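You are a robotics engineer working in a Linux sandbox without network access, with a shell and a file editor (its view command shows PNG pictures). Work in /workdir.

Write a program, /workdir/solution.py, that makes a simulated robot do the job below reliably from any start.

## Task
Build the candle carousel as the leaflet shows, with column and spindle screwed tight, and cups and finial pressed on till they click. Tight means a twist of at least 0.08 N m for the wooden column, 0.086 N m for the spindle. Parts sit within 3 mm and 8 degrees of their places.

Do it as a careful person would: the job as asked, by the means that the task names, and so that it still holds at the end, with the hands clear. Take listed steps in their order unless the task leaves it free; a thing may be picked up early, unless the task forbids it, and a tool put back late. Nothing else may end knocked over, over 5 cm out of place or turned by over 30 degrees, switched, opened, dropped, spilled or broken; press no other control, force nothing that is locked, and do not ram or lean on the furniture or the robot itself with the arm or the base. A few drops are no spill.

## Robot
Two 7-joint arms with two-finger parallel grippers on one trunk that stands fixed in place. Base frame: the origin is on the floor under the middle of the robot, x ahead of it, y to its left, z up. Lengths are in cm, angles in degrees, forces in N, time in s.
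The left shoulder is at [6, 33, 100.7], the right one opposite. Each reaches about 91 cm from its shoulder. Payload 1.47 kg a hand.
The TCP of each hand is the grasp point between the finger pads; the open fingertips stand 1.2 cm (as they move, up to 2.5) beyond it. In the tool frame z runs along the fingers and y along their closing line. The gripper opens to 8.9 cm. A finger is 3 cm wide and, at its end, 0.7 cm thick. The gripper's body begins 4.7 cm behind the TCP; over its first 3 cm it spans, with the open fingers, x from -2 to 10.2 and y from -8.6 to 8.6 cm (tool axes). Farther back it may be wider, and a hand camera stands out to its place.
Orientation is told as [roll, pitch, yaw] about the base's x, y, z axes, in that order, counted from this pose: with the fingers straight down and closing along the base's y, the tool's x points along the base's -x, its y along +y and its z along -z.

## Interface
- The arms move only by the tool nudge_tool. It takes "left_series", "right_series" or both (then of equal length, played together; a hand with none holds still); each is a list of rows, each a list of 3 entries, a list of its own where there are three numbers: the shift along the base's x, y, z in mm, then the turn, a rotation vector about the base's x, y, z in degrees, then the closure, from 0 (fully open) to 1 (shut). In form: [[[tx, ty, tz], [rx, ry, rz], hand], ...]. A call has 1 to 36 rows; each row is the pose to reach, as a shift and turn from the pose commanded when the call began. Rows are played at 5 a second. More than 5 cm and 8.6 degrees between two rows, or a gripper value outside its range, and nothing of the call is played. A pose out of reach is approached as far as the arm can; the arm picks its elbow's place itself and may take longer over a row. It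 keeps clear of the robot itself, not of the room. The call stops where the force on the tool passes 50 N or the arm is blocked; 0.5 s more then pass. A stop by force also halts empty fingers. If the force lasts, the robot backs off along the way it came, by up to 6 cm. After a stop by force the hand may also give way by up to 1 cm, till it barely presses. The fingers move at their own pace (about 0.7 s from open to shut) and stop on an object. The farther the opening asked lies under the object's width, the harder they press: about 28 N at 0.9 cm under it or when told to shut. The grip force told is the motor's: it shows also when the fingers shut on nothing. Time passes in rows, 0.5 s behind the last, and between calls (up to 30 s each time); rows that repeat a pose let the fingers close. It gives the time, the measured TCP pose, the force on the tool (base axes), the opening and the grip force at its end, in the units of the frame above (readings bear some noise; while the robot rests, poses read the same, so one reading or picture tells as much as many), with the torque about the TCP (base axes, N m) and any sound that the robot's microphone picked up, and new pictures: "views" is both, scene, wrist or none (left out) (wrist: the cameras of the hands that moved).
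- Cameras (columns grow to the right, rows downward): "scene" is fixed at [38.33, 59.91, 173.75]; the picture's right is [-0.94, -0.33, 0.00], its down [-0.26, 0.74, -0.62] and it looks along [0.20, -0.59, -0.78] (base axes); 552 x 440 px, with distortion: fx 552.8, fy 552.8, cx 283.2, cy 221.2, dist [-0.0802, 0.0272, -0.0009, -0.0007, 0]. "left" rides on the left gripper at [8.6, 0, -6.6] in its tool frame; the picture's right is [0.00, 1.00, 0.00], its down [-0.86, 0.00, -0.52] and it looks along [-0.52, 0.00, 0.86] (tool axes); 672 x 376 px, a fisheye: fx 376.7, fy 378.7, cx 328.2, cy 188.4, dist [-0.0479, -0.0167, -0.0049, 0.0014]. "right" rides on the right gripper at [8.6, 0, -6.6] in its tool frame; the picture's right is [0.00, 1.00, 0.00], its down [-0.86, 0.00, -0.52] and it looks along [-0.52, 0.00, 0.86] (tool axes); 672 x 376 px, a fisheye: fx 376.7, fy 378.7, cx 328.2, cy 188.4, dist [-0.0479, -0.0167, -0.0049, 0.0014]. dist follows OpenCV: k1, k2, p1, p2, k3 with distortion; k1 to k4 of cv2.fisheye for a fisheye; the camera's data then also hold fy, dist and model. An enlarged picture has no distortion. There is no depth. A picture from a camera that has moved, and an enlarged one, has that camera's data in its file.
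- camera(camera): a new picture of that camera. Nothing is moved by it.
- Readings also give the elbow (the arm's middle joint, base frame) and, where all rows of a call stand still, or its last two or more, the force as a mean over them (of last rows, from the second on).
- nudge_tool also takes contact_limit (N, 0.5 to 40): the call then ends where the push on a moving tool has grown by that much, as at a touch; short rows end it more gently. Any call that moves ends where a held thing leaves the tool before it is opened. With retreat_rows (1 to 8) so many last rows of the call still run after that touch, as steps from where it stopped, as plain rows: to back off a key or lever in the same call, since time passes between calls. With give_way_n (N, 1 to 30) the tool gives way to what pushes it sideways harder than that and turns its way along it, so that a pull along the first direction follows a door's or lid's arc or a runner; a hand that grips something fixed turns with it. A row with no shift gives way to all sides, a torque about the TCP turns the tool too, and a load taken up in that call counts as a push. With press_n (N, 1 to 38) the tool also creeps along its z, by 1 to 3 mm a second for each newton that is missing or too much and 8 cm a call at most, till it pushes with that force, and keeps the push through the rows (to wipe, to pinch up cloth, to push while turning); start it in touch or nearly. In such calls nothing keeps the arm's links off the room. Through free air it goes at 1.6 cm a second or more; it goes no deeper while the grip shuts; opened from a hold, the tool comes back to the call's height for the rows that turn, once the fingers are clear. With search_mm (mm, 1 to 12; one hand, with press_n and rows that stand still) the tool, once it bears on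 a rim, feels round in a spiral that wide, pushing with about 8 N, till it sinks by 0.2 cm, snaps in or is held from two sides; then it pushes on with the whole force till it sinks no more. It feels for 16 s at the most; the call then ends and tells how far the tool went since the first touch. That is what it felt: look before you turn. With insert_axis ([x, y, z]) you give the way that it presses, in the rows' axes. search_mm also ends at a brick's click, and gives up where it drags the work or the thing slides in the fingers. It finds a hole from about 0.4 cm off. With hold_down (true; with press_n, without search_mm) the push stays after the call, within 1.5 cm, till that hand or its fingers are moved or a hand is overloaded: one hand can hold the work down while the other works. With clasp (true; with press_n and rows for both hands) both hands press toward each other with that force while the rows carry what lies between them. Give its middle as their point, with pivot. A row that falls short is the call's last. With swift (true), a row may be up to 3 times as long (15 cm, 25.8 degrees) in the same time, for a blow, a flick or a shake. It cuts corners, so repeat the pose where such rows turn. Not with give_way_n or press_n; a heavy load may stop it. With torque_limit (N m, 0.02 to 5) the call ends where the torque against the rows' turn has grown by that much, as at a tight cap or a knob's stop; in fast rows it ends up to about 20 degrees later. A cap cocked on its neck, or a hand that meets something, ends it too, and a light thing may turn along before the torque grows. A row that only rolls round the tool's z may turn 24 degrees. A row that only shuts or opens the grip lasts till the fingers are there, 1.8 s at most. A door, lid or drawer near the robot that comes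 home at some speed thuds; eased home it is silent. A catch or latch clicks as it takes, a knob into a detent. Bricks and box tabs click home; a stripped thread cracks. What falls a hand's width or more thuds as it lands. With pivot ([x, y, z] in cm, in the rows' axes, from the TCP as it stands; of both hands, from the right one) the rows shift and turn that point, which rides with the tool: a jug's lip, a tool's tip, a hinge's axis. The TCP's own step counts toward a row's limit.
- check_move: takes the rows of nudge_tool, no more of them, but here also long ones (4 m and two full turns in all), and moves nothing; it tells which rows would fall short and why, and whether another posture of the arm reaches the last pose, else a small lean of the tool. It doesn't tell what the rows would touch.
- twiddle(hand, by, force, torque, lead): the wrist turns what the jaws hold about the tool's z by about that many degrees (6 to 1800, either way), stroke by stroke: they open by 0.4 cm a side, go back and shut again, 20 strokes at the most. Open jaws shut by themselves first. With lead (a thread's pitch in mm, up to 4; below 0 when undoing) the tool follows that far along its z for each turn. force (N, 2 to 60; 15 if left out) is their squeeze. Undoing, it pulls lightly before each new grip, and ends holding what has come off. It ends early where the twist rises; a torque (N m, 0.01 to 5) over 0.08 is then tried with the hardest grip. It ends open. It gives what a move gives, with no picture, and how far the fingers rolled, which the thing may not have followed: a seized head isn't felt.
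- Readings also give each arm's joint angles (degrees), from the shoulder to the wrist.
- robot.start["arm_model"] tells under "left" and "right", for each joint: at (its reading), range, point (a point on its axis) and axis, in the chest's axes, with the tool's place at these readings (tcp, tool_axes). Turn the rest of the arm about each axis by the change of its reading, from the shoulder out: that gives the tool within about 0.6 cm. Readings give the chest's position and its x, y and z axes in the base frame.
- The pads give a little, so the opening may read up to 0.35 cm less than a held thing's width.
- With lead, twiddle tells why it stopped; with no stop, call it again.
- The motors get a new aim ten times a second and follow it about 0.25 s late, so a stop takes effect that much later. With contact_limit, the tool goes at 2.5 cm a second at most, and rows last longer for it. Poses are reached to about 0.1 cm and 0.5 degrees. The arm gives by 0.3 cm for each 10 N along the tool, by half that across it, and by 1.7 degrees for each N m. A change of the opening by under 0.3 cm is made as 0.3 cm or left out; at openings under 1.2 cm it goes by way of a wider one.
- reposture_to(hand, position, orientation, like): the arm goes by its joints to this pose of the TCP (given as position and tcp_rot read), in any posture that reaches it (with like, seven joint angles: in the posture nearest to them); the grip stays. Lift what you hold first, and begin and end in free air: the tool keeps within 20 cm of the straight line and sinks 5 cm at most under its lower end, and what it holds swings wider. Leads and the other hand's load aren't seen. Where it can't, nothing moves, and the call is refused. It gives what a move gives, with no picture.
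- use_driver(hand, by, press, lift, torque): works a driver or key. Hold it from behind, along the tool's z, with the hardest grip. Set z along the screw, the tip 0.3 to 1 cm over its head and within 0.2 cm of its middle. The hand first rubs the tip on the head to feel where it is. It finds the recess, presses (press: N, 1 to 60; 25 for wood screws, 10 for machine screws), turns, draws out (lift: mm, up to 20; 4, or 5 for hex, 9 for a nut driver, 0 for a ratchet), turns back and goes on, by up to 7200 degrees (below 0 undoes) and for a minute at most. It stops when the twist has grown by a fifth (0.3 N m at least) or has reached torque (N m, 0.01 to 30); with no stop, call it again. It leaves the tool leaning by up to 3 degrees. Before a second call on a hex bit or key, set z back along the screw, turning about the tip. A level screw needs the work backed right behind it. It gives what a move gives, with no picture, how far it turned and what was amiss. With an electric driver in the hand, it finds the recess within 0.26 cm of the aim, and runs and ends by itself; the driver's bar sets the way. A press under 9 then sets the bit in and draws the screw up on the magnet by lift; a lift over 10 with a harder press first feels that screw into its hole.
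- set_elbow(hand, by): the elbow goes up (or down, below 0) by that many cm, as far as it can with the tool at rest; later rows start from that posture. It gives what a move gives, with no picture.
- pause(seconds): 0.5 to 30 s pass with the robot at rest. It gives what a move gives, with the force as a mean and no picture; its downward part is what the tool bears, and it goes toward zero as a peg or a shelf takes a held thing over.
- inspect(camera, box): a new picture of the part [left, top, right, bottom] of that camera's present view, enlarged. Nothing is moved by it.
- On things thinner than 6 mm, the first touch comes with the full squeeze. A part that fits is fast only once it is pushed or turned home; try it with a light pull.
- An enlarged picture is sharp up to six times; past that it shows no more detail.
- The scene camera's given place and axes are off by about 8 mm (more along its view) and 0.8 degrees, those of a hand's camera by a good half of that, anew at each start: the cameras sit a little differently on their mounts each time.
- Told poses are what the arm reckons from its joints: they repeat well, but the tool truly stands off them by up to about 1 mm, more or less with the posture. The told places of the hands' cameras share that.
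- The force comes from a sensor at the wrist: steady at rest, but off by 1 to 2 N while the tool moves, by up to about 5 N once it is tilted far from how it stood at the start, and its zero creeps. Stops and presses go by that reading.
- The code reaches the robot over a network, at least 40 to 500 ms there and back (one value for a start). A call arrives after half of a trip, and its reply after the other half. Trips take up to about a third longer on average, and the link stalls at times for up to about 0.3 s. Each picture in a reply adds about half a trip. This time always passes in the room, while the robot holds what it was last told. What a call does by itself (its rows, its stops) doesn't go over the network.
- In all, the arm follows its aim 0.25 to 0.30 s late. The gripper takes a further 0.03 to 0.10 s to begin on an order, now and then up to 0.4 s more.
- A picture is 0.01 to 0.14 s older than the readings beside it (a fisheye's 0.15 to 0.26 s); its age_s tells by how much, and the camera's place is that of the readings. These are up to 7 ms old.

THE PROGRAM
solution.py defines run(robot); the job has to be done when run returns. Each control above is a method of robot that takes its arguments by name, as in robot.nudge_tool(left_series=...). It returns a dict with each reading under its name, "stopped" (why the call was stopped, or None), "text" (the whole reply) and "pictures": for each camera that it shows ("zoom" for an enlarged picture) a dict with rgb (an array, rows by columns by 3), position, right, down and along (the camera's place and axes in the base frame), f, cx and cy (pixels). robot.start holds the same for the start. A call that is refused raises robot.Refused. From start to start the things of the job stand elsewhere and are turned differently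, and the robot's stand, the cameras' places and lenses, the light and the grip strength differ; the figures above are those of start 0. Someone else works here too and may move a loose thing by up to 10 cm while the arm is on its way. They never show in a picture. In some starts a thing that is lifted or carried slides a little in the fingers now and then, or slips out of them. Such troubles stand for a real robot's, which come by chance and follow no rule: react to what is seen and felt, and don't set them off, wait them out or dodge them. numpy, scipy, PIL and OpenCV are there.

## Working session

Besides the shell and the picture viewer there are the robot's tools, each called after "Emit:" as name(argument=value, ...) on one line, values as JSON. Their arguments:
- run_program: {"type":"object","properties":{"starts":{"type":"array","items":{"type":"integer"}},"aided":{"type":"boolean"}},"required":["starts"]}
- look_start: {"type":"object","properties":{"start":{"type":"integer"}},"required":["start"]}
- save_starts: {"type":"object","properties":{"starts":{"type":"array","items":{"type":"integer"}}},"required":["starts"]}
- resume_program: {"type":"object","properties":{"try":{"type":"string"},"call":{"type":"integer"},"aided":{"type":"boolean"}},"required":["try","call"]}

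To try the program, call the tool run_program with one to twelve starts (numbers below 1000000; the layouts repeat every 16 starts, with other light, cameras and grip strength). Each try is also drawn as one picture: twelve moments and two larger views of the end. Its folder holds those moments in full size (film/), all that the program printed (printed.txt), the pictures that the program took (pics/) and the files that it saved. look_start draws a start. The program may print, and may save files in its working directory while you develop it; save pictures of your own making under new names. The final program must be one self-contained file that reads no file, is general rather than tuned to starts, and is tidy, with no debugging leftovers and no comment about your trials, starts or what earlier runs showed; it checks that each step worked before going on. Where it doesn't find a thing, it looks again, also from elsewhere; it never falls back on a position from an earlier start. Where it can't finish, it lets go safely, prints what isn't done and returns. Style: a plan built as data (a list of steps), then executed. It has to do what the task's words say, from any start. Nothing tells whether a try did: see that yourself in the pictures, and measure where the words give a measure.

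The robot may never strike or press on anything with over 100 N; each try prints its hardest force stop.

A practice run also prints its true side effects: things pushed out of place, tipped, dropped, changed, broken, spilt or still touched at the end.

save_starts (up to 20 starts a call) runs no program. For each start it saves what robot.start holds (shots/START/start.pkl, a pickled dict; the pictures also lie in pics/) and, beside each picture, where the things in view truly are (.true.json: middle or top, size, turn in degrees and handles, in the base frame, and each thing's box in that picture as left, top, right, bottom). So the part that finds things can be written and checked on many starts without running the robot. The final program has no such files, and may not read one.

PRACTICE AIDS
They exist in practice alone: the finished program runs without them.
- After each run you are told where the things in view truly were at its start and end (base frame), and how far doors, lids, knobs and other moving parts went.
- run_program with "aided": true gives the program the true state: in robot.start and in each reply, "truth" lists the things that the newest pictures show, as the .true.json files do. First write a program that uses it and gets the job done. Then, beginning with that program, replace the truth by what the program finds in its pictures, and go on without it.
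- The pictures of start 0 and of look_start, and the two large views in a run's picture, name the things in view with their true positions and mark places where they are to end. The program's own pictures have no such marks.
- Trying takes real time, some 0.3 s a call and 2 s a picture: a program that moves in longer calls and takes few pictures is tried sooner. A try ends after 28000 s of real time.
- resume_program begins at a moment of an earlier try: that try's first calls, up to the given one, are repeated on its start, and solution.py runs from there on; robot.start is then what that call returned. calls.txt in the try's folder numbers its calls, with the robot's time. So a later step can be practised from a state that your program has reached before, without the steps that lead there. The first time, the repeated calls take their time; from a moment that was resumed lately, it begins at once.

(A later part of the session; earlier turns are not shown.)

```bash
cd /workdir; cat dev/src/30_vision.py dev/src/35_spot.py dev/src/40_arm.py
```

```text
# ---------------------------------------------------------------- vision

BINS = 12                       # edge directions that are told apart


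class View:
    """An enlarged (pinhole) picture of a hand camera."""

    def __init__(self, picture, mount, gap):
        axes = np.array([picture["right"], picture["down"], picture["along"]]).T
        self.told = frame(picture["position"], Rotation.from_matrix(axes).as_matrix())
        self.remount(mount)
        self.tool = self.told @ inv(CAMERA)
        self.fingers = hand_solids(round(gap, 1))[:9], self.tool
        self.f = picture["f"]
        self.centre = np.array([picture["cx"], picture["cy"]]) - 0.5
        self.rgb = np.asarray(picture["rgb"])
        self.size = np.array(self.rgb.shape[1::-1])
        self.tones = cv2.GaussianBlur(16 * np.sqrt(self.rgb.astype(np.float32) + 8), (0, 0), 1.0)
        gx, gy = (cv2.Sobel(self.tones, -1, *way, scale=0.125) for way in ((1, 0), (0, 1)))
        self.tensor = (gx * gx).sum(2), (gx * gy).sum(2), (gy * gy).sum(2)
        self.grain = 0.4 + float(np.median(np.sqrt(self.tensor[0] + self.tensor[2])[::4, ::4]))
        self.edge_maps = {}

    def remount(self, mount):
        self.pose = self.told @ mount
        self.eye = self.pose[:3, 3]

    def project(self, points):
        local = (points - self.eye) @ self.pose[:3, :3]
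        return local[..., :2] / np.maximum(local[..., 2:], 0.1) * self.f + self.centre

    def shows(self, pixels):
        return ((pixels > 4) & (pixels < self.size - 5)).all(-1)

    def hides(self, points, screens):
        """Which points lie behind the fingers or the screens, each given as (solids, pose)."""
        ways = self.eye - points
        ways /= norm(ways, axis=1, keepdims=True)
        hidden = np.zeros(len(points), bool)
        for solids, pose in [self.fingers, *screens]:
            hidden |= pierce(points, ways, solids, pose, 0.08) > 0.3
        return hidden

    def edges(self, spread):
        """For each direction, how surely an edge lies within so many pixels of each pixel."""
        if spread not in self.edge_maps:
            xx, xy, yy = self.tensor
            angles = np.arange(BINS) * np.pi / BINS
            slope = [np.sqrt(np.abs(xx * c * c + 2 * xy * c * s + yy * s * s))
                     for c, s in zip(np.cos(angles).tolist(), np.sin(angles).tolist())]
            disc = cv2.getStructuringElement(cv2.MORPH_ELLIPSE, (2 * spread + 1,) * 2)
            maps = []
            for k in range(BINS):
                excess = np.maximum(slope[k] - 2 * slope[k - BINS // 2] - self.grain, 0)
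                sure = cv2.dilate(excess / (excess + 2 * self.grain), disc)
                maps.append(cv2.GaussianBlur(sure, (0, 0), 0.6 * spread))
            self.edge_maps = {spread: np.pad(maps, ((0, 0), (1, 1), (1, 1)))}
        return self.edge_maps[spread]

    def match(self, pixels, normals, reach):
        """The offset along each normal to the likeliest edge, and how sure that edge is."""
        steps = np.arange(-reach - 2, reach + 3)
        lines = pixels[:, None] + steps[:, None] * normals[:, None]
        aside = (normals[:, ::-1] * [1, -1])[:, None]
        tones = sum(cv2.remap(self.tones, (lines + k * aside).astype(np.float32), None, cv2.INTER_LINEAR,
                              borderMode=cv2.BORDER_REPLICATE) for k in (-2, 0, 2)) / 3
        slope = norm(tones[:, 2:] - tones[:, :-2], axis=2) / 2
        before, peak, after = slope[:, :-2], slope[:, 1:-1], slope[:, 2:]
        excess = np.maximum(peak - 1.2 * self.grain, 0) * (peak >= before) * (peak > after)
        liking = np.sqrt(excess) * np.exp(-(steps[2:-2] / reach) ** 2)
        best = np.arange(len(pixels)), liking.argmax(1)
        bend = np.minimum(before[best] - 2 * peak[best] + after[best], -1e-6)
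        fine = np.clip((before[best] - after[best]) / (2 * bend), -0.5, 0.5)
        return steps[2:-2][best[1]] + fine, np.minimum(excess[best] / self.grain, 1)


class Trace:
    """The edges that some bodies, each given as (shape, pose), would show in a view."""

    def __init__(self, view, bodies, screens=()):
        self.view = view
        rows, whole = [], 0.0
        for index, (shape, pose) in enumerate(bodies):
            points, tangents, weights = shape.outline(apply(inv(pose), view.eye))
            whole += weights.sum()
            row = np.c_[apply(pose, points), tangents @ pose[:3, :3].T, weights]
            row = row[view.shows(view.project(row[:, :3]))]
            others = [(other.solids, at) for k, (other, at) in enumerate(bodies) if k != index]
            rows.append(row[~view.hides(row[:, :3], [*others, *screens])])
        rows = np.vstack(rows)
        self.points, self.tangents, self.weights = rows[:, :3], rows[:, 3:6], rows[:, 6]
        self.seen = self.weights.sum() / whole
        # The short ends of a long thing count for as much as its sides.
        normals = self.pixels()[1]
        spread = (normals.T * self.weights) @ normals / max(self.weights.sum(), 1) + 0.03 * np.eye(2)
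        self.weights = self.weights * np.einsum("ni,ij,nj->n", normals, inv(spread), normals) / 2

    def pixels(self, motion=np.eye(4)):
        """Where the edge points are in the picture after a motion, and their normals there."""
        pixels = self.view.project(apply(motion, self.points))
        along = self.view.project(apply(motion, self.points + 0.01 * self.tangents)) - pixels
        return pixels, along[:, ::-1] * [1, -1] / np.maximum(norm(along, axis=1, keepdims=True), 1e-9)

    def rates(self, axes, motion=np.eye(4)):
        """Pixels of travel for each cm along and each degree about the given axes."""
        points = apply(motion, self.points)
        ways = [*axes[:3, :3].T, *(np.radians(np.cross(a, points - axes[:3, 3])) for a in axes[:3, :3].T)]
        pixels = self.view.project(points)
        return np.stack([self.view.project(points + 0.01 * way) - pixels for way in ways], 2) * 100


@dataclass
class Fit:
    pose: np.ndarray
    quality: float              # share of the visible edges that the pictures bear out
    seen: float                 # share of the edges that is visible

    def holds(self, quality=0.55, seen=0.15):
        return self.quality >= quality and self.seen >= seen


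def motion_of(axes, change):
    return axes @ frame(change[:3], change[3:]) @ inv(axes)


def sweep(traces, axes, span):
    """The best few changes of pose on a grid over the span, each as (score, change, the grid's step in pixels)."""
    thin = slice(None, None, 1 + sum(len(trace.points) for trace in traces) // 300)
    marks = [[a[thin] for a in (*trace.pixels(), trace.rates(axes), trace.weights)] for trace in traces]
    across = np.vstack([np.einsum("nij,ni->nj", rates, normals) for _, normals, rates, _ in marks])
    travel = np.quantile(np.abs(across), 0.95, axis=0) * span
    step = next((s for s in (3, 4, 6, 8, 12, 16, 24) if np.prod(2 * np.round(travel / s) + 1) < 20000), 32)
    halves = np.round(travel / step).astype(int)
    cells = np.stack(np.meshgrid(*(np.arange(-n, n + 1) for n in halves), indexing="ij"), -1).reshape(-1, 6)
    changes = cells * span / np.maximum(halves, 1)
    scores = np.zeros(len(changes))
    for trace, (pixels, normals, rates, weights) in zip(traces, marks):
        maps = trace.view.edges(step // 2)
        bins = np.round(np.arctan2(normals[:, 1], normals[:, 0]) / np.pi * BINS).astype(int) % BINS
        for batch in np.array_split(np.arange(len(changes)), 1 + len(changes) // 2000):
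            u, v = (np.clip(pixels[:, k] + changes[batch] @ rates[:, k].T + 1.5, 0, trace.view.size[k] + 1).astype(int)
                    for k in (0, 1))
            scores[batch] += maps[bins, v, u] @ weights
    scores *= (1 - 0.03 * norm(cells / np.maximum(halves, 1), axis=1)) / sum(mark[3].sum() for mark in marks)
    best = []
    while len(best) < 3 and scores.max() > 0:
        index = scores.argmax()
        best.append((scores[index], changes[index], step))
        scores[np.abs(cells - cells[index]).max(1) <= 2] = 0
    return best


def refine(traces, axes, span, change, reaches):
    """Draws traces, made at the given change of pose, onto the edges. Gives change and quality."""
    undo = inv(motion_of(axes, change))
    prior = np.diag(4 / np.maximum(span, 1e-4) ** 2)
    quality = 0.0
    for reach in reaches:
        motion = motion_of(axes, change) @ undo
        rates, offsets, weights, slack = [], [], [], []
        for trace in traces:
            pixels, normals = trace.pixels(motion)
            offset, sure = trace.view.match(pixels, normals, reach)
            rates.append(np.einsum("nij,ni->nj", trace.rates(axes @ frame(change[:3]), motion), normals))
            offsets.append(offset)
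            weights.append(sure * trace.weights)
            slack.append(0.8 + 0.015 * trace.view.f / norm(trace.points - trace.view.eye, axis=1))
        rates, offsets, weights, slack = (np.concatenate(a) for a in (rates, offsets, weights, slack))
        step = np.zeros(6)
        for _ in range(4):
            trust = weights / (1 + ((offsets - rates @ step) / (0.3 * reach)) ** 2) / reach ** 2
            step = np.linalg.solve((rates.T * trust) @ rates + prior,
                                   (rates.T * trust) @ offsets - prior @ change)
        change = change + step
        close = np.abs(offsets - rates @ step) < slack
        quality = weights[close].sum() / sum(trace.weights.sum() for trace in traces)
    return change, quality


def fit(views, bodies, span, screens=(), axes=None):
    """Moves bodies as one, by up to span (3 cm and 3 degrees, in axes), to where the views show them."""
    pose, span = bodies[0][1], np.asarray(span, float)
    axes = frame(pose[:3, 3]) if axes is None else axes

    def traced(change):
        moved = [(shape, motion_of(axes, change) @ at) for shape, at in bodies]
        return [trace for trace in (Trace(view, moved, screens) for view in views) if len(trace.points) > 8]

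    starts, sectors = [], int(np.ceil(span[5] / 8)) or 1
    for yaw in (2 * np.arange(sectors) + 1 - sectors) * span[5] / sectors:
        sector = np.array([0, 0, 0, 0, 0, yaw])
        traces = traced(sector)
        for score, change, step in sweep(traces, axes, span / [1, 1, 1, 1, 1, sectors]) if traces else ():
            starts.append((score, change + sector, step))
    best = Fit(pose, 0.0, 0.0)
    for _, change, step in [(0, np.zeros(6), 6)] + sorted(starts, key=lambda start: -start[0])[:3]:
        quality = 0.0
        for reaches in ((step + 2, step // 2 + 3, 4), (4, 3, 3)):
            traces = traced(change)
            if traces:
                change, quality = refine(traces, axes, span, change, reaches)
        if traces and quality > best.quality + 0.02:
            best = Fit(motion_of(axes, change) @ pose, quality, max(trace.seen for trace in traces))
        if best.quality > 0.88:
            break
    return best


CELL = 0.25                     # of the table's map


def table_grid(z):
    xs, ys = (np.arange(low, high, CELL) for low, high in TABLE_AREA)
    return np.stack(np.meshgrid(xs, ys, [z], indexing="ij"), -1)[:, :, 0]


def coloured(views, colour, points, masks=()):
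    """For each point of a grid, the share of the views that show that colour there, on a thing other than the masks."""
    def tints(view, pixels):
        red, green, blue = np.log(cv2.remap(cv2.GaussianBlur(view.rgb, (0, 0), 1.2), pixels.astype(np.float32), None,
                                            cv2.INTER_LINEAR) + 4.0).transpose(2, 0, 1)
        return np.stack([red - green, blue - green, green])

    votes, voters = np.zeros((2, *points.shape[:2]))
    for view in views:
        pixels, table = view.project(points), view.project(table_grid(TABLE)[::4, ::4])
        plain = np.median(tints(view, table)[:, view.shows(table)], axis=1)
        red, blue, light = tints(view, pixels) - plain[:, None, None]
        wood = (red > 0) & (red - blue > 0.22)
        found = {"green": (red < -0.2) & (blue < -0.1),
                 "red": (red > 0.55) & (blue > -0.3),
                 "brass": (red > 0) & (blue < -0.55),
                 "wood": wood,
                 "pale wood": wood & (light > -0.6)}[colour]
        known = view.shows(pixels)
        known[known] = ~view.hides(points[known], ())
        found &= known
        found[found] = ~view.hides(2 * points[found] - view.eye, masks)
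        votes += found
        voters += known
    return votes / np.maximum(voters, 1)


def footprint(bodies):
    """A filter that answers 1 to the bodies as seen from above, standing clear of their like."""
    corners = [apply(pose, solid.corners)[:, 1::-1] / CELL for shape, pose in bodies for solid in shape.solids]
    half = int(max(np.abs(c).max() for c in corners)) + 6
    inside = np.zeros((2 * half + 1,) * 2, np.uint8)
    for c in corners:
        cv2.fillConvexPoly(inside, cv2.convexHull(np.round(c + half).astype(np.int32)), 1)
    near, far = (cv2.dilate(inside, cv2.getStructuringElement(cv2.MORPH_ELLIPSE, (n, n))) for n in (3, 11))
    return inside / inside.sum() - (far - near) / (far - near).sum()


def spot(views, colour, rests, count, masks=()):
    """The likeliest places for a thing of that colour. Each rest is its bodies, lying one way at the origin."""
    maps, peaks = {}, []
    for bodies in rests:
        z = round(float(apply(bodies[0][1], bodies[0][0].cloud)[:, 2].mean()))
        if z not in maps:
            maps[z] = coloured(views, colour, table_grid(z), masks)
        answer = cv2.filter2D(maps[z], -1, footprint(bodies), borderType=cv2.BORDER_CONSTANT)
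        for cell in np.argwhere((answer > 0.3) & (answer == cv2.dilate(answer, np.ones((9, 9))))):
            by = [*(cell * CELL + np.array(TABLE_AREA)[:, 0]), 0]
            peaks.append((answer[tuple(cell)], [(shape, shifted(pose, by)) for shape, pose in bodies]))
    kept = []
    for _, bodies in sorted(peaks, key=lambda peak: -peak[0]):
        pose = bodies[0][1]
        if all(norm(pose[:3, 3] - other[0][1][:3, 3]) > 2.5 or norm(turn_between(pose, other[0][1])) > 25
               for other in kept):
            kept.append(bodies)
        if len(kept) == count:
            break
    return kept


def solve_mount(views, shape, pose):
    """A hand camera's true pose on its mount, from views of a level thing; and the worst view's miss in pixels."""
    x = np.r_[np.zeros(6), pose[:3, 3], bearing(pose[:3, 0])]
    poses = [fit([view], [(shape, pose)], (2.5, 2.5, 2, 0, 0, 3)).pose for view in views]
    for _ in range(3):
        marks = []
        for view, seen in zip(views, poses):
            trace = Trace(view, [(shape, seen)])
            pixels, normals = trace.pixels()
            offsets, sure = view.match(pixels, normals, 3)
            good = sure > 0.5
            marks.append((apply(inv(seen), trace.points[good]),
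                          (pixels + offsets[:, None] * normals)[good], normals[good]))
        if min(len(points) for points, _, _ in marks) < 50:
            return np.eye(4), pose, np.inf

        def misses(x):
            for view, (points, pixels, normals) in zip(views, marks):
                view.remount(frame(x[:3], x[3:6]))
                yield ((view.project(apply(upright(x[6:9], x[9]), points)) - pixels) * normals).sum(1)

        x = least_squares(lambda x: np.concatenate([*misses(x), x[:6], np.full(100, 3 * (x[8] - TABLE))]),
                          x, loss="soft_l1", f_scale=0.5).x
        miss = max(np.median(np.abs(m)) for m in misses(x))
        poses = [fit([view], [(shape, upright(x[6:9], x[9]))], (0.2, 0.2, 0.2, 0, 0, 0.5)).pose for view in views]
    return frame(x[:3], x[3:6]), upright(x[6:9], x[9]), miss


# ---------------------------------------------------------------- an arm

class Arm:
    """One arm: its motions, its fingers and its camera."""

    def __init__(self, robot, side):
        self.robot, self.side, self.shoulder = robot, side, SHOULDERS[side]
        self.lens = robot.start["pictures"][side]
        self.mount = np.eye(4)
        self.bias = np.zeros(3)         # of the told TCP against the camera's told place
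        self.take_in(robot.start)
        self.opening = FULL_GAP
        self.held = None

    def read(self, name):
        return np.array(self.reply[f"{self.side}_{name}"])

    def take_in(self, reply):
        self.reply = reply
        turn = turned(*self.read("tcp_rot"))[:3, :3]
        self.pose = self.aim = frame(self.read("position") + self.bias, turn @ TOOL_DOWN)
        self.gap = float(self.read("finger_gap"))

    def azimuth(self, point):
        return bearing(np.asarray(point)[:2] - self.shoulder[:2])

    def wrist_turn(self, pose):
        """About how far the last joint stands from its middle."""
        return wrap(bearing(pose[:3, 1]) + 90 - self.azimuth(apply(pose, (0, 0, -24.7))))

    def wrist(self, pose):
        flange = apply(pose, (0, 0, -24.7))
        forearm = polar(0.85, self.azimuth(flange), -0.5)
        outward = forearm - (forearm @ pose[:3, 2]) * pose[:3, 2]
        return flange - 7.6 * outward / max(norm(outward), 0.1)

    def forearm(self, pose):
        """A frame at the wrist with its x toward the raised elbow."""
        wrist = self.wrist(pose)
        back = self.shoulder - wrist
        bend = np.arccos(np.clip((35.1 ** 2 + back @ back - 29.8 ** 2) / (2 * 35.1 * norm(back)), -1, 1))
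        return shifted(turned(0, angle_between(back, UP) - 90 - np.degrees(bend), bearing(back)), wrist)

    def spare_reach(self, pose):
        return 64.2 - norm(self.wrist(pose) - self.shoulder)

    def manages(self, pose):
        return self.spare_reach(pose) > 0 and abs(self.wrist_turn(pose)) < 140 and lean_of(-pose) < 62

    def command(self, name, **arguments):
        try:
            self.take_in(getattr(self.robot, name)(**arguments))
        except self.robot.Refused as refusal:
            raise Trouble(f"the robot refused a move: {refusal}") from None
        sounds = "".join(line for line in self.reply["text"].splitlines() if line.startswith("heard"))
        if self.held and ("snap" in sounds or "click" in sounds):
            self.held.fast = True
        if self.held and self.opening == 0 and (self.gap < min(self.held.width - 0.3, 0.25)
                                                or "held thing" in str(self.reply["stopped"])):
            thing, self.held = self.held, None
            thing.lose()
            raise Trouble(f"the {thing.kind.name} has slipped out of the {self.side} hand")

    def play(self, poses, **options):
        """Goes through the poses, one a row. Tells whether it went all the way."""
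        for first in range(0, len(poses), 36):
            chunk = poses[first:first + 36]
            rows = [[(10 * (pose[:3, 3] - self.aim[:3, 3])).tolist(), turn_between(self.aim, pose).tolist(),
                     float(np.clip(1 - self.opening / FULL_GAP, 0, 1))] for pose in chunk]
            self.command("nudge_tool", **{f"{self.side}_series": rows}, **options)
            if self.reply["stopped"] or "out of reach" in self.reply["text"]:
                return False
            if "press_n" not in options:
                self.aim = chunk[-1]
        return True

    def between(self, start, goal, share):
        """A pose on the way from start to goal that turns the wrist through its middle, not past its stops."""
        yaw = self.wrist_turn(goal) - self.wrist_turn(start)
        yaw += wrap(bearing(goal[:3, 1]) - bearing(start[:3, 1]) - yaw)
        rest = turn_between(start, turned(0, 0, -yaw) @ goal)
        turn = turned(0, 0, share * yaw) @ frame(turn=share * rest) @ start
        return frame(start[:3, 3] + share * (goal[:3, 3] - start[:3, 3]), turn[:3, :3])

    def line(self, start, goal, pace):
        turn = 10 * norm(turn_between(start, self.between(start, goal, 0.1)))
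        count = int(np.ceil(max(norm(goal[:3, 3] - start[:3, 3]) / pace, turn / 7.5, 0.5)))
        return [self.between(start, goal, (k + 1) / count) for k in range(count)]

    def move(self, *goals, pace=3.0, settle=0, **options):
        """Goes in straight lines, so many cm a row. Once settled, later moves count from where it truly is."""
        poses = [pose for a, b in zip([self.aim, *goals], goals) for pose in self.line(a, b, pace)]
        arrived = self.play(poses + poses[-1:] * settle, **options)
        if settle:
            self.aim = self.pose
        return arrived

    def feel_in(self, width):
        """Pushes lightly down, feeling round by so many mm for the way in."""
        self.play([self.aim] * 10, press_n=6, search_mm=width, insert_axis=[0, 0, -1])
        self.ease_off()

    def push(self, force):
        """One step toward pushing the held part straight down with that force, giving way sideways."""
        felt = self.read("wrist_force")
        out = self.pose[:3, 3] - self.shoulder
        sag = polar((7 - out[2]) / norm(out[:2]), bearing(out), 1)
        shift = 0.08 * (felt[2] - force) * sag + 0.018 * felt * [1, 1, 0]
        turn = np.clip(swing(self.held.pose[:3, 2], UP), -1.5, 1.5)
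        self.play([shifted(about(self.aim[:3, 3], turn) @ self.aim, shift)] * 3)

    def ease_off(self):
        for _ in range(5):
            if self.read("wrist_force")[2] > 3:
                self.push(max(self.read("wrist_force")[2] - 15, 0))
        self.aim = self.pose

    def roll(self, angle):
        """Turns the hand about its own z."""
        count = 1 + int(abs(angle) / 7.5)
        self.play([self.aim @ turned(0, 0, angle * (k + 1) / count) for k in range(count)])

    def set_fingers(self, opening):
        self.opening = opening
        self.play([self.aim] * 2)

    def pixel(self, ray):
        """Where a ray (x and y over z, in the camera's axes) meets the fisheye's picture."""
        angle = np.arctan(norm(ray))
        bent = angle * (1 + sum(k * angle ** (2 * n + 2) for n, k in enumerate(self.lens["dist"])))
        scale = np.array([self.lens["f"], self.lens["fy"]]) * bent / max(norm(ray), 1e-9)
        return [self.lens["cx"], self.lens["cy"]] + scale * ray

    def look(self, points, margin):
        """An enlarged picture that shows the points with a margin around them."""
        local = apply(inv(self.pose @ CAMERA @ self.mount), points)
        depth = np.maximum(local[:, 2:], 1.0)
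        low = np.clip(((local[:, :2] - margin) / depth).min(0), -0.8, 0.5)
        high = np.clip(((local[:, :2] + margin) / depth).max(0), -0.5, 0.8)
        middle, half = np.clip((low + high) / 2, -0.5, 0.5), max((high - low).max() / 2, 0.16)
        left, right = (self.pixel(middle + [side * half, 0]) for side in (-1, 1))
        height, width = np.shape(self.lens["rgb"])[:2]
        row = int(np.clip((left[1] + right[1] + 2 * self.pixel(middle)[1]) / 4, 10, height - 10))
        part = [int(max(left[0], 0)), row - 10, int(min(right[0], width)), row + 10]
        view = View(self.robot.inspect(camera=self.side, box=part)["pictures"]["zoom"], self.mount, self.gap)
        self.bias += 0.3 * np.clip((view.tool - self.pose)[:3, 3], -0.1, 0.1)
        self.pose = self.aim = view.tool
        return view

    def viewpoint(self, point, distance, turn, tilt):
        """A pose from which the camera has the point ahead, clear of the fingers; it leans as its reach demands."""
        azimuth = self.azimuth(point)
        axes = attitude(azimuth + turn, tilt)
        sight = axes @ CAMERA[:3, :3] @ [0, -0.1, 0.995]
        pose = frame(point - distance * sight - axes @ CAMERA[:3, 3], axes)
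        for lean in range(0, 50, 2):
            leaning = about(point, polar(lean, azimuth - 90)) @ pose
            if self.spare_reach(leaning) > 1.5:
                return leaning
        raise Trouble(f"the {self.side} camera can't get near enough")

    def park_pose(self):
        heading = 12 * np.sign(self.shoulder[1])
        return frame(self.shoulder + polar(54, heading, 3), attitude(heading, 0))

    def unwind(self):
        """Takes the posture with the elbow up and the wrist in its middle, at the parking pose."""
        pose = self.park_pose()
        angles = Rotation.from_matrix(pose[:3, :3] @ TOOL_DOWN).as_euler("xyz", degrees=True)
        self.command("reposture_to", hand=self.side, position=pose[:3, 3].tolist(), orientation=angles.tolist(),
                     like=[-12, 10, 0, 100, 0, 80, 0])

    def is_wound(self):
        joints = self.read("joint angles")
        return max(abs(joints[0]), abs(joints[2]), abs(joints[4])) > 95
```

```bash
cd /workdir; cat dev/src/50_room.py dev/src/60_bench.py dev/src/65_handle.py
```

```text
# ---------------------------------------------------------------- keeping clear

WRIST_LINK = [Solid([*product((-3.8, 3.8), (-3.8, 3.8), [-18]), *product((-3.8, 12), (-5.5, 5.5), (-21.3, -29))])]
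FOREARM = [box((-4.5, 12), (-10, 10), (-4.8, 4.8)), box((12, 38), (-10, 10), (-5.5, 10))]
MARGINS = (1.2, 0.7, 0.3)       # from roomy to tight
EASIEST = 2 * MARGINS[0]
HEADROOM = 1.5                  # a part may slide down in the fingers on its way
PLAY = 1.3                      # the fingers come and go this much wider than the part
LOOK_HEIGHT = 4.0               # the last look at a part is from this far above the grip
HOVER = 1.8                     # a carried part waits this far above its seat's mouth


def lift_needed(arm, pose, gap, cloud, margin, load=()):
    """How far a hand with its load, given as bodies in the tool's frame, must rise to be above the cloud."""
    hand = hand_solids(round(gap, 1))
    toward = arm.wrist(pose) - apply(pose, (0, 0, -24.7))
    link = pose @ turned(0, 0, bearing(toward @ pose[:3, :3]))
    groups = [(hand[:8], pose, 0.03), *((shape.solids, pose @ at, 0.03) for shape, at in load),
              (hand[8:], pose, 1.5), (WRIST_LINK, link, 1.5), (FOREARM, arm.forearm(pose), 1.5)]
    lift = 0.0
    for solids, at, over_table in groups:
        corners = apply(at, np.vstack([solid.corners for solid in solids]))
        low, high = corners.min(0) - 2 * margin, corners.max(0) + 2 * margin
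        near = cloud[(cloud > low).all(1) & (cloud[:, :2] < high[:2]).all(1)]
        lift = max(lift, TABLE + over_table - corners[:, 2].min(), *pierce(near, -UP, solids, at, margin))
    return lift


def ease(arm, pose, gap, cloud, rise, target):
    """How good a pose is to come down to from so far above, looking at the target; -inf if it can't be done."""
    above = shifted(pose, rise * UP)
    if not (arm.manages(pose) and arm.manages(above)):
        return -np.inf
    room = next((margin for margin in MARGINS if lift_needed(arm, pose, gap, cloud, margin) <= 0), -np.inf)
    sight = apply(above, CAMERA[:3, 3]) - target
    along = np.clip((cloud - target) @ sight / (sight @ sight), 0.2, 1)
    blocked = (norm(cloud - target - np.outer(along, sight), axis=1) < 0.9).any()
    stretch = max(0.0, 1.5 - arm.spare_reach(above))
    return 2 * room - 0.8 * blocked - 0.4 * stretch - 0.02 * lean_of(-pose) - 0.6 * (arm.wrist_turn(pose) / 120) ** 2


def overhang(pose, thing):
    """How far the camera reaches into a slope that rises just behind the thing, where the leaflet may lean."""
    corners = apply(pose, hand_solids(FULL_GAP)[-1].corners)
    foot = max(81.0, thing.cloud[:, 0].max() + 1)
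    return (corners[:, 0] - foot - 0.5 * (corners[:, 2] - TABLE)).max()


def route(arm, goal, cloud, load):
    """Poses that take the hand to the goal, over or around what stands in the way."""
    gap = max(arm.gap, arm.opening)

    def over(stops, margin):
        poses = stops[:1] + [pose for a, b in zip(stops, stops[1:]) for pose in arm.line(a, b, 1.5)]
        heights = np.array([pose[2, 3] + lift_needed(arm, shifted(pose, -HEADROOM * UP), gap, cloud, margin, load)
                            for pose in poses])
        raised = np.where(heights > [pose[2, 3] for pose in poses], heights, 0)
        heights = np.max([heights, np.r_[raised[1:], 0], np.r_[0, raised[:-1]]], axis=0)
        heights = np.minimum(np.maximum.accumulate(heights), np.maximum.accumulate(heights[::-1])[::-1])
        poses = [shifted(pose, (z - pose[2, 3]) * UP) for pose, z in zip(poses, heights)]
        poses = [stops[0], *poses, goal]
        length = norm(np.diff([pose[:3, 3] for pose in poses], axis=0), axis=1).sum()
        return (length if all(arm.spare_reach(pose) > -0.3 for pose in poses[1:]) else np.inf), poses

    start = arm.aim
    for margin in (1.2, 0.6, 0.25):
        routes = [over([start, goal], margin)]
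        if routes[0][0] > norm(goal[:3, 3] - start[:3, 3]) + 25:
            routes += [over([start, shifted(end, polar(9, angle)), goal], margin)
                       for end in (start, goal) for angle in range(0, 360, 45)]
        length, poses = min(routes, key=lambda found: found[0])
        if length < np.inf:
            return poses[1:]
    raise Trouble(f"the {arm.side} hand finds no free way")


# ---------------------------------------------------------------- the bench

class Bench:
    """What is known of the things on the table, and the looking and travelling among them."""

    def __init__(self, robot):
        self.arms = {side: Arm(robot, side) for side in SHOULDERS}
        self.things = []
        for kind in (BASE, HOLDER, HUB, DISC, FINIAL, RACK, TREE, TREE, TREE):
            thing = Thing(kind, np.eye(4))
            self.things += [thing] + [Thing(part, slot, thing) for part, slot in SLOTS.get(kind, ())]
        self.base = self.things[0]

    def every(self, kind):
        return [thing for thing in self.things if thing.kind is kind]

    def group(self, thing):
        """The thing and all that it carries."""
        return [thing] + [other for other in self.things if other.rides_on(thing)]

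    def known(self, without=()):
        return [thing for thing in self.things if not thing.root.astray and thing not in without]

    def cloud(self, without=()):
        return np.vstack([np.zeros((0, 3))] + [thing.cloud for thing in self.known(without)])

    def screens(self, without=()):
        return [(thing.kind.shape.solids, thing.pose) for thing in self.known(without)]

    # Getting about

    def take_turn(self, side):
        """The arm of that side, once the other one is out of its way."""
        for arm in self.arms.values():
            if arm.side != side or arm.is_wound():
                self.park(arm)
        return self.arms[side]

    def park(self, arm):
        if norm(arm.pose[:3, 3] - arm.park_pose()[:3, 3]) > 2:
            self.travel(arm, arm.park_pose(), settle=0)
        if arm.is_wound():
            arm.unwind()

    def load(self, arm):
        return [(thing.kind.shape, inv(arm.pose) @ thing.pose) for thing in self.things if thing.rides_on(arm)]

    def obstacles(self, arm):
        """Points to travel over: on all things, and all round those that may have been shifted."""
        clouds = [self.cloud(self.group(arm))]
        for thing in self.things:
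            if thing.root.astray or thing.carrier is None and thing.kind in SEATS:
                top = min(thing.cloud[:, 2].max(), np.inf if thing.carrier else TABLE + thing.kind.height)
                clouds += [ring(radius, top - HEADROOM, 3 * radius + 1, thing.at) for radius in range(0, 13, 2)]
        return np.vstack(clouds)

    def travel(self, arm, goal, settle=4):
        if not arm.move(*route(arm, goal, self.obstacles(arm), self.load(arm)), settle=settle):
            raise Trouble(f"the {arm.side} hand was held up on its way")

    # Finding things

    def measure(self, views, things, span, axes=None):
        """Fits things, as one body, to the views."""
        return fit(views, [thing.body for thing in things], span, self.screens(things), axes)

    def view_from(self, arm, point, margin, distance=36, turn=0, tilt=20):
        arm.opening = 0 if arm.held else FULL_GAP
        for back in range(0, 28, 4):
            pose = arm.viewpoint(np.asarray(point, float), distance + back, turn, tilt)
            if lift_needed(arm, shifted(pose, -2 * UP), FULL_GAP, self.obstacles(arm), 2.5, self.load(arm)) <= 0:
                self.travel(arm, pose, settle=5)
                return arm.look([point], margin)
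        raise Trouble(f"the {arm.side} camera finds no room")

    def detect(self, views, thing, count):
        """Poses of such a thing standing free on the table: those that two views show, and those that one does."""
        kind, screens, cloud = thing.kind, self.screens(), self.cloud()
        riders = [(rider.kind.shape, inv(thing.pose) @ rider.pose) for rider in self.group(thing)]
        rests = [[(shape, upright(TABLE * UP, bearing(thing.pose[:3, 0]) + yaw) @ at) for shape, at in riders]
                 for yaw in (np.arange(0, kind.repeat, 10) if kind in SLOTS else [0])]
        slack = 2.0 if kind is BASE else 0.4
        least = 0.3 if kind is FINIAL else 0.45
        sure, unsure = [], []
        for bodies in spot(views, kind.colour, rests, count + 8):
            at = bodies[0][1][:3, 3]
            if (norm(cloud - at - UP, axis=1) < 1.5).any():
                continue
            near = sorted(views, key=lambda view: norm(view.project(at) - view.size / 2))[:2]
            first = fit(near[:1], bodies, (1.5, 1.5, slack, 0, 0, 8 if kind in SLOTS else kind.repeat / 2), screens)
            if not first.holds(least + 0.07, 0.3) or abs(first.pose[2, 3] - TABLE) > 1.5 * slack:
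                continue
            bodies = [(shape, first.pose @ inv(bodies[0][1]) @ pose) for shape, pose in bodies]
            second = fit(near[1:], bodies, (slack, slack, 0.1, 0, 0, min(kind.repeat, 2)), screens)
            print("   detect", kind.name, first.pose[:3, 3].round(2), (second.pose - first.pose)[:3, 3].round(2), round(first.quality, 2), round(first.seen, 2), round(second.quality, 2), round(second.seen, 2))  #D
            if second.seen < 0.1:
                unsure.append(first.pose)
            elif second.quality > least and norm((first.pose - second.pose)[:, 3]) < 1.5 * slack:
                sure.append(first)
        poses = []
        for found in sorted(sure, key=lambda found: -found.quality):
            if all(norm((found.pose - pose)[:, 3]) > 2 for pose in poses):
                poses.append(found.pose)
        return poses[:count], unsure

    def survey(self, side, kinds, lookouts):
        """Looks over the table, from more places if need be, for the things of these kinds that are astray."""
        def strays(*kinds):
            return [thing for thing in self.things if thing.astray and thing.kind in kinds]

        arm = self.take_turn(side)
        lookouts, views = list(lookouts), []
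        while strays(*kinds) and lookouts and len(views) < 8:
            views.append(self.view_from(arm, (*lookouts.pop(0), TABLE), 23))
            for things in filter(None, map(strays, kinds)) if len(views) > 1 else ():
                poses, unsure = self.detect(views, things[0], len(things))
                for thing, pose in zip(things, poses):
                    thing.pose, thing.astray = shifted(pose, (TABLE - pose[2, 3]) * UP), False
                if len(poses) < len(things):
                    lookouts[:0] = [pose[:2, 3] for pose in unsure[:1]]
        if strays(*kinds):
            raise Trouble("not found: " + ", ".join(thing.kind.name for thing in strays(*kinds)))

    def weigh(self, views, kind, guesses, span):
        """Fits of a part, one from each guess at its pose, the best first."""
        fits, screens = [], self.screens()
        for pose in guesses:
            axes = pose @ frame(kind.middle)
            near = sorted(views, key=lambda view: -Trace(view, [(kind.shape, pose)], screens).seen)[:3]
            found = fit(near, [(kind.shape, pose)], span * np.r_[1, 1, 1, 14, 14, min(kind.repeat / 2.5, 24)], screens, axes)
            if found.holds(0.3, 0.3) and apply(found.pose, kind.shape.cloud)[:, 2].min() > TABLE - 0.6:
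                fits.append(found)
        return sorted(fits, key=lambda found: -found.quality)

    def search(self, thing, lookouts):
        """Finds a part however it lies: straight below where it was last, or wherever its colour shows."""
        kind, arm, views = thing.kind, self.take_turn(thing.kind.hand), []
        below = [shifted(thing.pose, -fall * UP) for fall in np.arange(0, thing.at[2] - TABLE + 1.1, 2.2)]
        rests = [[(kind.shape, shifted(kind.lying((0, 0), turned(roll, pitch, yaw)), UP))]
                 for roll, pitch in [(0, 0), *RESTS[kind]]
                 for yaw in (range(0, 360, 15) if pitch % 180 or kind is VANE else [0])]
        masks = self.screens([self.base, *self.every(RACK), *self.every(HOLDER)])
        for lookout in lookouts:
            views.append(self.view_from(arm, (*lookout, TABLE), 23))
            if len(views) < 2:
                continue
            spotted = [bodies[0][1] for bodies in spot(views, kind.colour, rests, 8 + 4 * len(RESTS[kind]), masks)]
            fits = [found for found in self.weigh(views, kind, below + spotted, 1.3)
                    if coloured(views, kind.colour, apply(found.pose, kind.shape.cloud)[None], masks).mean() > 0.3]
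            print("   search", [(*apply(f.pose, kind.middle).round(1).tolist(), round(lean_of(f.pose)), round(float(f.quality), 2)) for f in fits[:2]])  #D
            if fits:
                middle = apply(fits[0].pose, kind.middle)
                close = [self.view_from(arm, middle, norm(kind.middle) + 4, 24, turn, 0) for turn in (-70, 70)]
                fits = self.weigh(close, kind, [found.pose for found in fits[:8]], 0.9)
                print("   closer", [(*apply(f.pose, kind.middle).round(1).tolist(), round(lean_of(f.pose)), round(float(f.quality), 2)) for f in fits[:1]])  #D
            if fits and fits[0].holds():
                thing.pose, thing.astray = fits[0].pose, False
                return
        raise Trouble(f"not found: {kind.name}")

    def seek(self, thing):
        """If a thing is astray, looks for it all round the place where it was last."""
        thing = thing.root
        if thing.astray:
            here = np.clip(thing.middle[:2], (57, -50), (78, 35))
            lookouts = [here + way for way in ((0, -6), (0, 6), (10, 0), (0, -20), (0, 20))]
            if thing.kind in SEATS:
                self.search(thing, lookouts)
            else:
                self.survey(thing.kind.hand, [thing.kind], lookouts)


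# ---------------------------------------------------------------- handling

TILTS = (0, 5, -5, 10, -10, 15, -15, 20, -20, 25, 30, 35, 40, 45, 50, 55, 60)
MEETING = np.array([38.0, 0.0, 86.0])   # where the hands meet, clear of the carousel


class Handler(Bench):
    """Taking parts, letting them go, and setting them right after a fall."""

    def plan_grip(self, arm, thing, goals):
        """The tool's pose on the part that best suits its place and one of the goals, or None."""
        kind = thing.kind
        cloud, gap = self.cloud(self.group(thing)), kind.width + PLAY
        target = apply(thing.pose, (kind.grip[0], 0, min(kind.grip[1] + 1, kind.height)))
        best, chosen = -np.inf, None
        for tilt in TILTS:
            if 2 * EASIEST - 0.04 * abs(tilt) + 0.02 * lean_of(thing.pose) < best:
                continue
            picks = []
            for spin in kind.spins or range(0, 360, 15):
                pose = thing.pose @ grip_pose(kind, spin, tilt)
                if overhang(pose, thing) < 0 and abs(pose[2, 1]) < 0.15:
                    picks.append((ease(arm, pose, gap, cloud, LOOK_HEIGHT + 1, target), spin))
            for pick, spin in sorted(picks, reverse=True)[:4 if kind.repeat else 1]:
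                grip = grip_pose(kind, spin, tilt)
                score = pick + self.best_goal(arm, thing, grip, goals)[0] if pick + EASIEST > best else pick
                if score > best and pick + EASIEST > best:
                    best, chosen = score, grip
                    told = spin, tilt  #D
        print("   plan", kind.name, round(best, 2), chosen is not None and told)  #D
        return chosen

    def best_goal(self, arm, thing, grip, goals):
        """The ease of the goal that suits the grip best, and that goal."""
        kind = thing.kind
        cloud = self.cloud(self.group(thing))
        eases = [ease(arm, goal @ grip, kind.width + PLAY, cloud, kind.entry + HOVER + 1,
                      apply(goal, (0, 0, kind.entry + 1))) for goal in goals]
        return max(eases), goals[np.argmax(eases)]

    def grasp(self, arm, thing, grip, width):
        """Looks at the part from close by, comes down on it and shuts the fingers."""
        kind = thing.kind

        def missed(how):
            thing.misses += 1
            thing.root.astray = True
            if thing.misses > 1:
                thing.lose()
            return Trouble(f"the {kind.name} {how}")

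        arm.opening = min(width + 2.5, FULL_GAP)
        self.travel(arm, shifted(thing.pose @ grip, LOOK_HEIGHT * UP))
        view = arm.look(thing.cloud, 1.5)
        lean = 2.0 if thing.carrier or lean_of(thing.pose) > 0.1 else 0.0
        found = self.measure([view], self.group(thing), (0.8, 0.8, 0.4, lean, lean, max(min(kind.repeat, 5), lean)))
        if not found.holds(0.45):
            raise missed("is not where it was")
        thing.pose = found.pose
        goal = thing.pose @ grip
        arm.opening = width + PLAY
        arm.move(shifted(goal, LOOK_HEIGHT * UP))
        if arm.move(goal, pace=0.5, contact_limit=6) or arm.pose[2, 3] < goal[2, 3] + 0.3:
            arm.set_fingers(0)
        if not min(width, kind.width) - 0.3 < arm.gap < width + 0.3:
            arm.set_fingers(width + PLAY)
            arm.move(shifted(goal, LOOK_HEIGHT * UP), pace=1.0, settle=2)
            raise missed("did not come between the fingers")
        arm.held, thing.width = thing, width
        thing.rest_on(arm, arm.pose @ inv(grip))

    def take(self, thing, goals):
        """Gives the arm that holds the part, after it has taken it with a grip that suits one of the goals."""
        for _ in range(4):
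            if isinstance(thing.carrier, Arm):
                return self.take_turn(thing.carrier.side)
            self.seek(thing)
            if lean_of(thing.pose) < (8 if thing.kind is VANE else 50):
                for arm in sorted(self.arms.values(), key=lambda arm: arm.side != thing.kind.hand):
                    grip = self.plan_grip(arm, thing, goals)
                    if grip is not None:
                        self.grasp(self.take_turn(arm.side), thing, grip, thing.kind.width)
                        return arm
            if thing.carrier or thing is self.base:
                break
            try:
                self.set_right(thing, goals)
            except Trouble:
                self.empty_hands()
                raise
        raise Trouble(f"no hand can take the {thing.kind.name} to its place")

    def let_go(self, arm, carrier):
        thing, arm.held = arm.held, None
        thing.rest_on(carrier)
        arm.set_fingers(thing.width + PLAY)
        above = shifted(arm.aim, LOOK_HEIGHT * UP)
        if not arm.move(above, pace=1.0, settle=4):
            arm.move(above, pace=1.0, settle=4)

    # Fallen parts

    def free_sites(self, arm, thing):
        """The best few places on the table to put a part down: with room around, near to it and within reach."""
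        cloud = self.cloud(self.group(thing))[:, :2]
        sites = np.array(list(product(range(58, 75, 4), range(-52, 42, 3))))
        merit = [norm(cloud - site, axis=1).min(initial=10) - 0.03 * norm(site - thing.at[:2])
                 - 0.3 * max(norm(site - arm.shoulder[:2]) - 58, 0) for site in sites]
        return sites[np.argsort(merit)[::-1][:6]]

    def set_down(self, arm, pose):
        """Lets the held part go where it touches the table, with the tool at about this pose."""
        thing = arm.held
        self.travel(arm, shifted(pose, 2.5 * UP))
        arm.move(shifted(pose, -1.5 * UP), pace=0.2, contact_limit=2.5)
        arm.ease_off()
        self.let_go(arm, None)
        thing.lose()

    def empty_hands(self):
        """Puts down whatever the hands hold."""
        for arm in sorted(self.arms.values(), key=lambda arm: bool(arm.held)):
            if arm.held:
                thing, site = arm.held, self.free_sites(arm, arm.held)[0]
                level = frame(turn=attitude(arm.azimuth(site), 0)) @ thing.offset
                goal = thing.pose if thing is self.base else thing.kind.lying(site, level)
                self.set_down(arm, goal @ inv(thing.offset))
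            self.park(arm)

    def set_right(self, thing, goals):
        """Takes a part that lies badly by its waist and brings it a step nearer to how it can be used."""
        kind, width, cloud = thing.kind, WAISTS[thing.kind][1], self.cloud([thing])
        lying = thing.pose[:3, 0 if kind is VANE else 2]
        picks = []
        for arm, way, turn, tilt in product(self.arms.values(), [bearing(lying)] if abs(lying[2]) < 0.98
                                            else range(0, 360, 45), (0, 180), range(-40, 61, 5)):
            grip = waist_grip(thing, way + turn, tilt)
            pick = ease(arm, thing.pose @ grip, width + PLAY, cloud, LOOK_HEIGHT + 1, thing.middle)
            if pick > -np.inf and overhang(thing.pose @ grip, thing) < 0:
                picks.append((pick - 0.05 * norm(thing.at - arm.shoulder), arm, grip, way))
        if not picks:
            raise Trouble(f"no hand can get at the {kind.name}")
        picks.sort(key=lambda pick: -pick[0])
        _, arm, grip, _ = picks[0]
        if kind is VANE and abs(grip[0, 2]) < 0.35:
            self.grasp(self.take_turn(arm.side), thing, grip, width)
            self.turn_over(arm, goals)
        else:
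            arm, grip, pose = self.plan_tumble(thing, picks)
            self.grasp(self.take_turn(arm.side), thing, grip, width)
            self.set_down(arm, pose)

    def plan_tumble(self, thing, picks):
        """The arm, grip and last pose of the tool that put the part down in the open, as upright as may be."""
        kind, cloud, lean = thing.kind, self.cloud([thing]), lean_of(thing.pose)
        pitches = [pitch for _, pitch in [(0, 0), *RESTS[kind]] if pitch < lean - 20 and kind is not VANE]
        sites = {arm: self.free_sites(arm, thing) for arm in self.arms.values()}
        best, chosen = -np.inf, None
        for pitch, (pick, arm, grip, way) in product([*pitches, lean], picks):
            tipped = frame(turn=polar(pitch - lean, way + 90)) @ thing.pose
            gain = pick - 0.1 * max(pitch, 45)
            if gain + EASIEST - 0.02 * lean_of(-tipped @ grip) < best or lean_of(-tipped @ grip) > 62:
                continue
            for site, yaw in product(sites[arm], range(-180, 180, 30)):
                pose = kind.lying(site, turned(0, 0, arm.azimuth(site) + 180 + yaw - way) @ tipped) @ grip
                score = gain - 0.01 * abs(yaw) * (pitch > 0) + ease(
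                    arm, shifted(pose, 0.8 * UP), WAISTS[kind][1] + PLAY, cloud, LOOK_HEIGHT, pose[:3, 3])
                if score > best:
                    best, chosen = score, (arm, grip, pose)
                    told = arm.side, round(lean), pitch, round(lean_of(-thing.pose @ grip)), round(lean_of(-pose)), site.tolist(), yaw  #D
        if chosen is None:
            raise Trouble(f"there is no room to put the {kind.name} down")
        print("   tumble", told)  #D
        return chosen

    def turn_over(self, arm, goals):
        """The other hand takes the vane by its blade, turns it right side up and gives it back."""
        vane, helper = arm.held, next(other for other in self.arms.values() if other is not arm)
        level = shifted(turned(0, -45, 90 * np.sign(helper.shoulder[1])), MEETING)
        self.travel(arm, level @ turned(bearing(-vane.offset[2, 2:0:-1]), 0, 0) @ inv(vane.offset))
        axes = vane.pose @ frame((1, 0, 1.75), (0, 90, 0))
        found = self.measure([arm.look(vane.cloud, 1.5)], [vane], (1, 1, 0.6, 6, 6, 48), axes)
        if not found.holds(0.45):
            raise Trouble("the vane can't be made out in the fingers")
        vane.pose = found.pose
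        roll = turn_between(vane.pose, level) @ level[:3, 0]
        pinches = [frame((9.8, 0, 1.75), (spin, 0, 0)) @ turned(0, -90, 0) for spin in (120, 300)]
        pinch, roll = min(product(pinches, (roll, roll - 360 * np.sign(roll))), key=lambda way: max(
            abs(helper.wrist_turn(vane.pose @ way[0]) + share * way[1]) for share in (0, 1)))
        self.pass_on(arm, helper, pinch, 0.2)
        helper.roll(-roll)
        grips = [grip_pose(VANE, spin, 0) for spin in VANE.spins]
        self.pass_on(helper, arm, max(grips, key=lambda grip: self.best_goal(arm, vane, grip, goals)[0]), VANE.width)

    def pass_on(self, giver, taker, grip, width):
        """One hand takes the part from the other; each comes and goes along its own fingers."""
        thing, back = giver.held, frame((0, 0, -5))
        taker.opening = width + 2.5
        taker.move(thing.pose @ grip @ back @ back, thing.pose @ grip @ back, settle=4)
        found = self.measure([taker.look(thing.cloud, 1.5)], [thing], (0.6, 0.6, 0.6, 6, 6, 6), frame(thing.middle))
        if not found.holds(0.4):
            raise Trouble(f"the {taker.side} hand can't make out the {thing.kind.name}")
        thing.pose = found.pose
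        if not taker.move(thing.pose @ grip @ back, thing.pose @ grip, pace=0.5, contact_limit=6):
            taker.move(taker.aim @ back)
            raise Trouble(f"the {taker.side} hand can't get at the {thing.kind.name}")
        taker.set_fingers(0)
        giver.held = None
        giver.set_fingers(thing.width + PLAY)
        taker.held, thing.width = thing, width
        thing.rest_on(taker, taker.pose @ inv(grip))
        giver.move(giver.aim @ back @ back, pace=1.5, settle=2)
```

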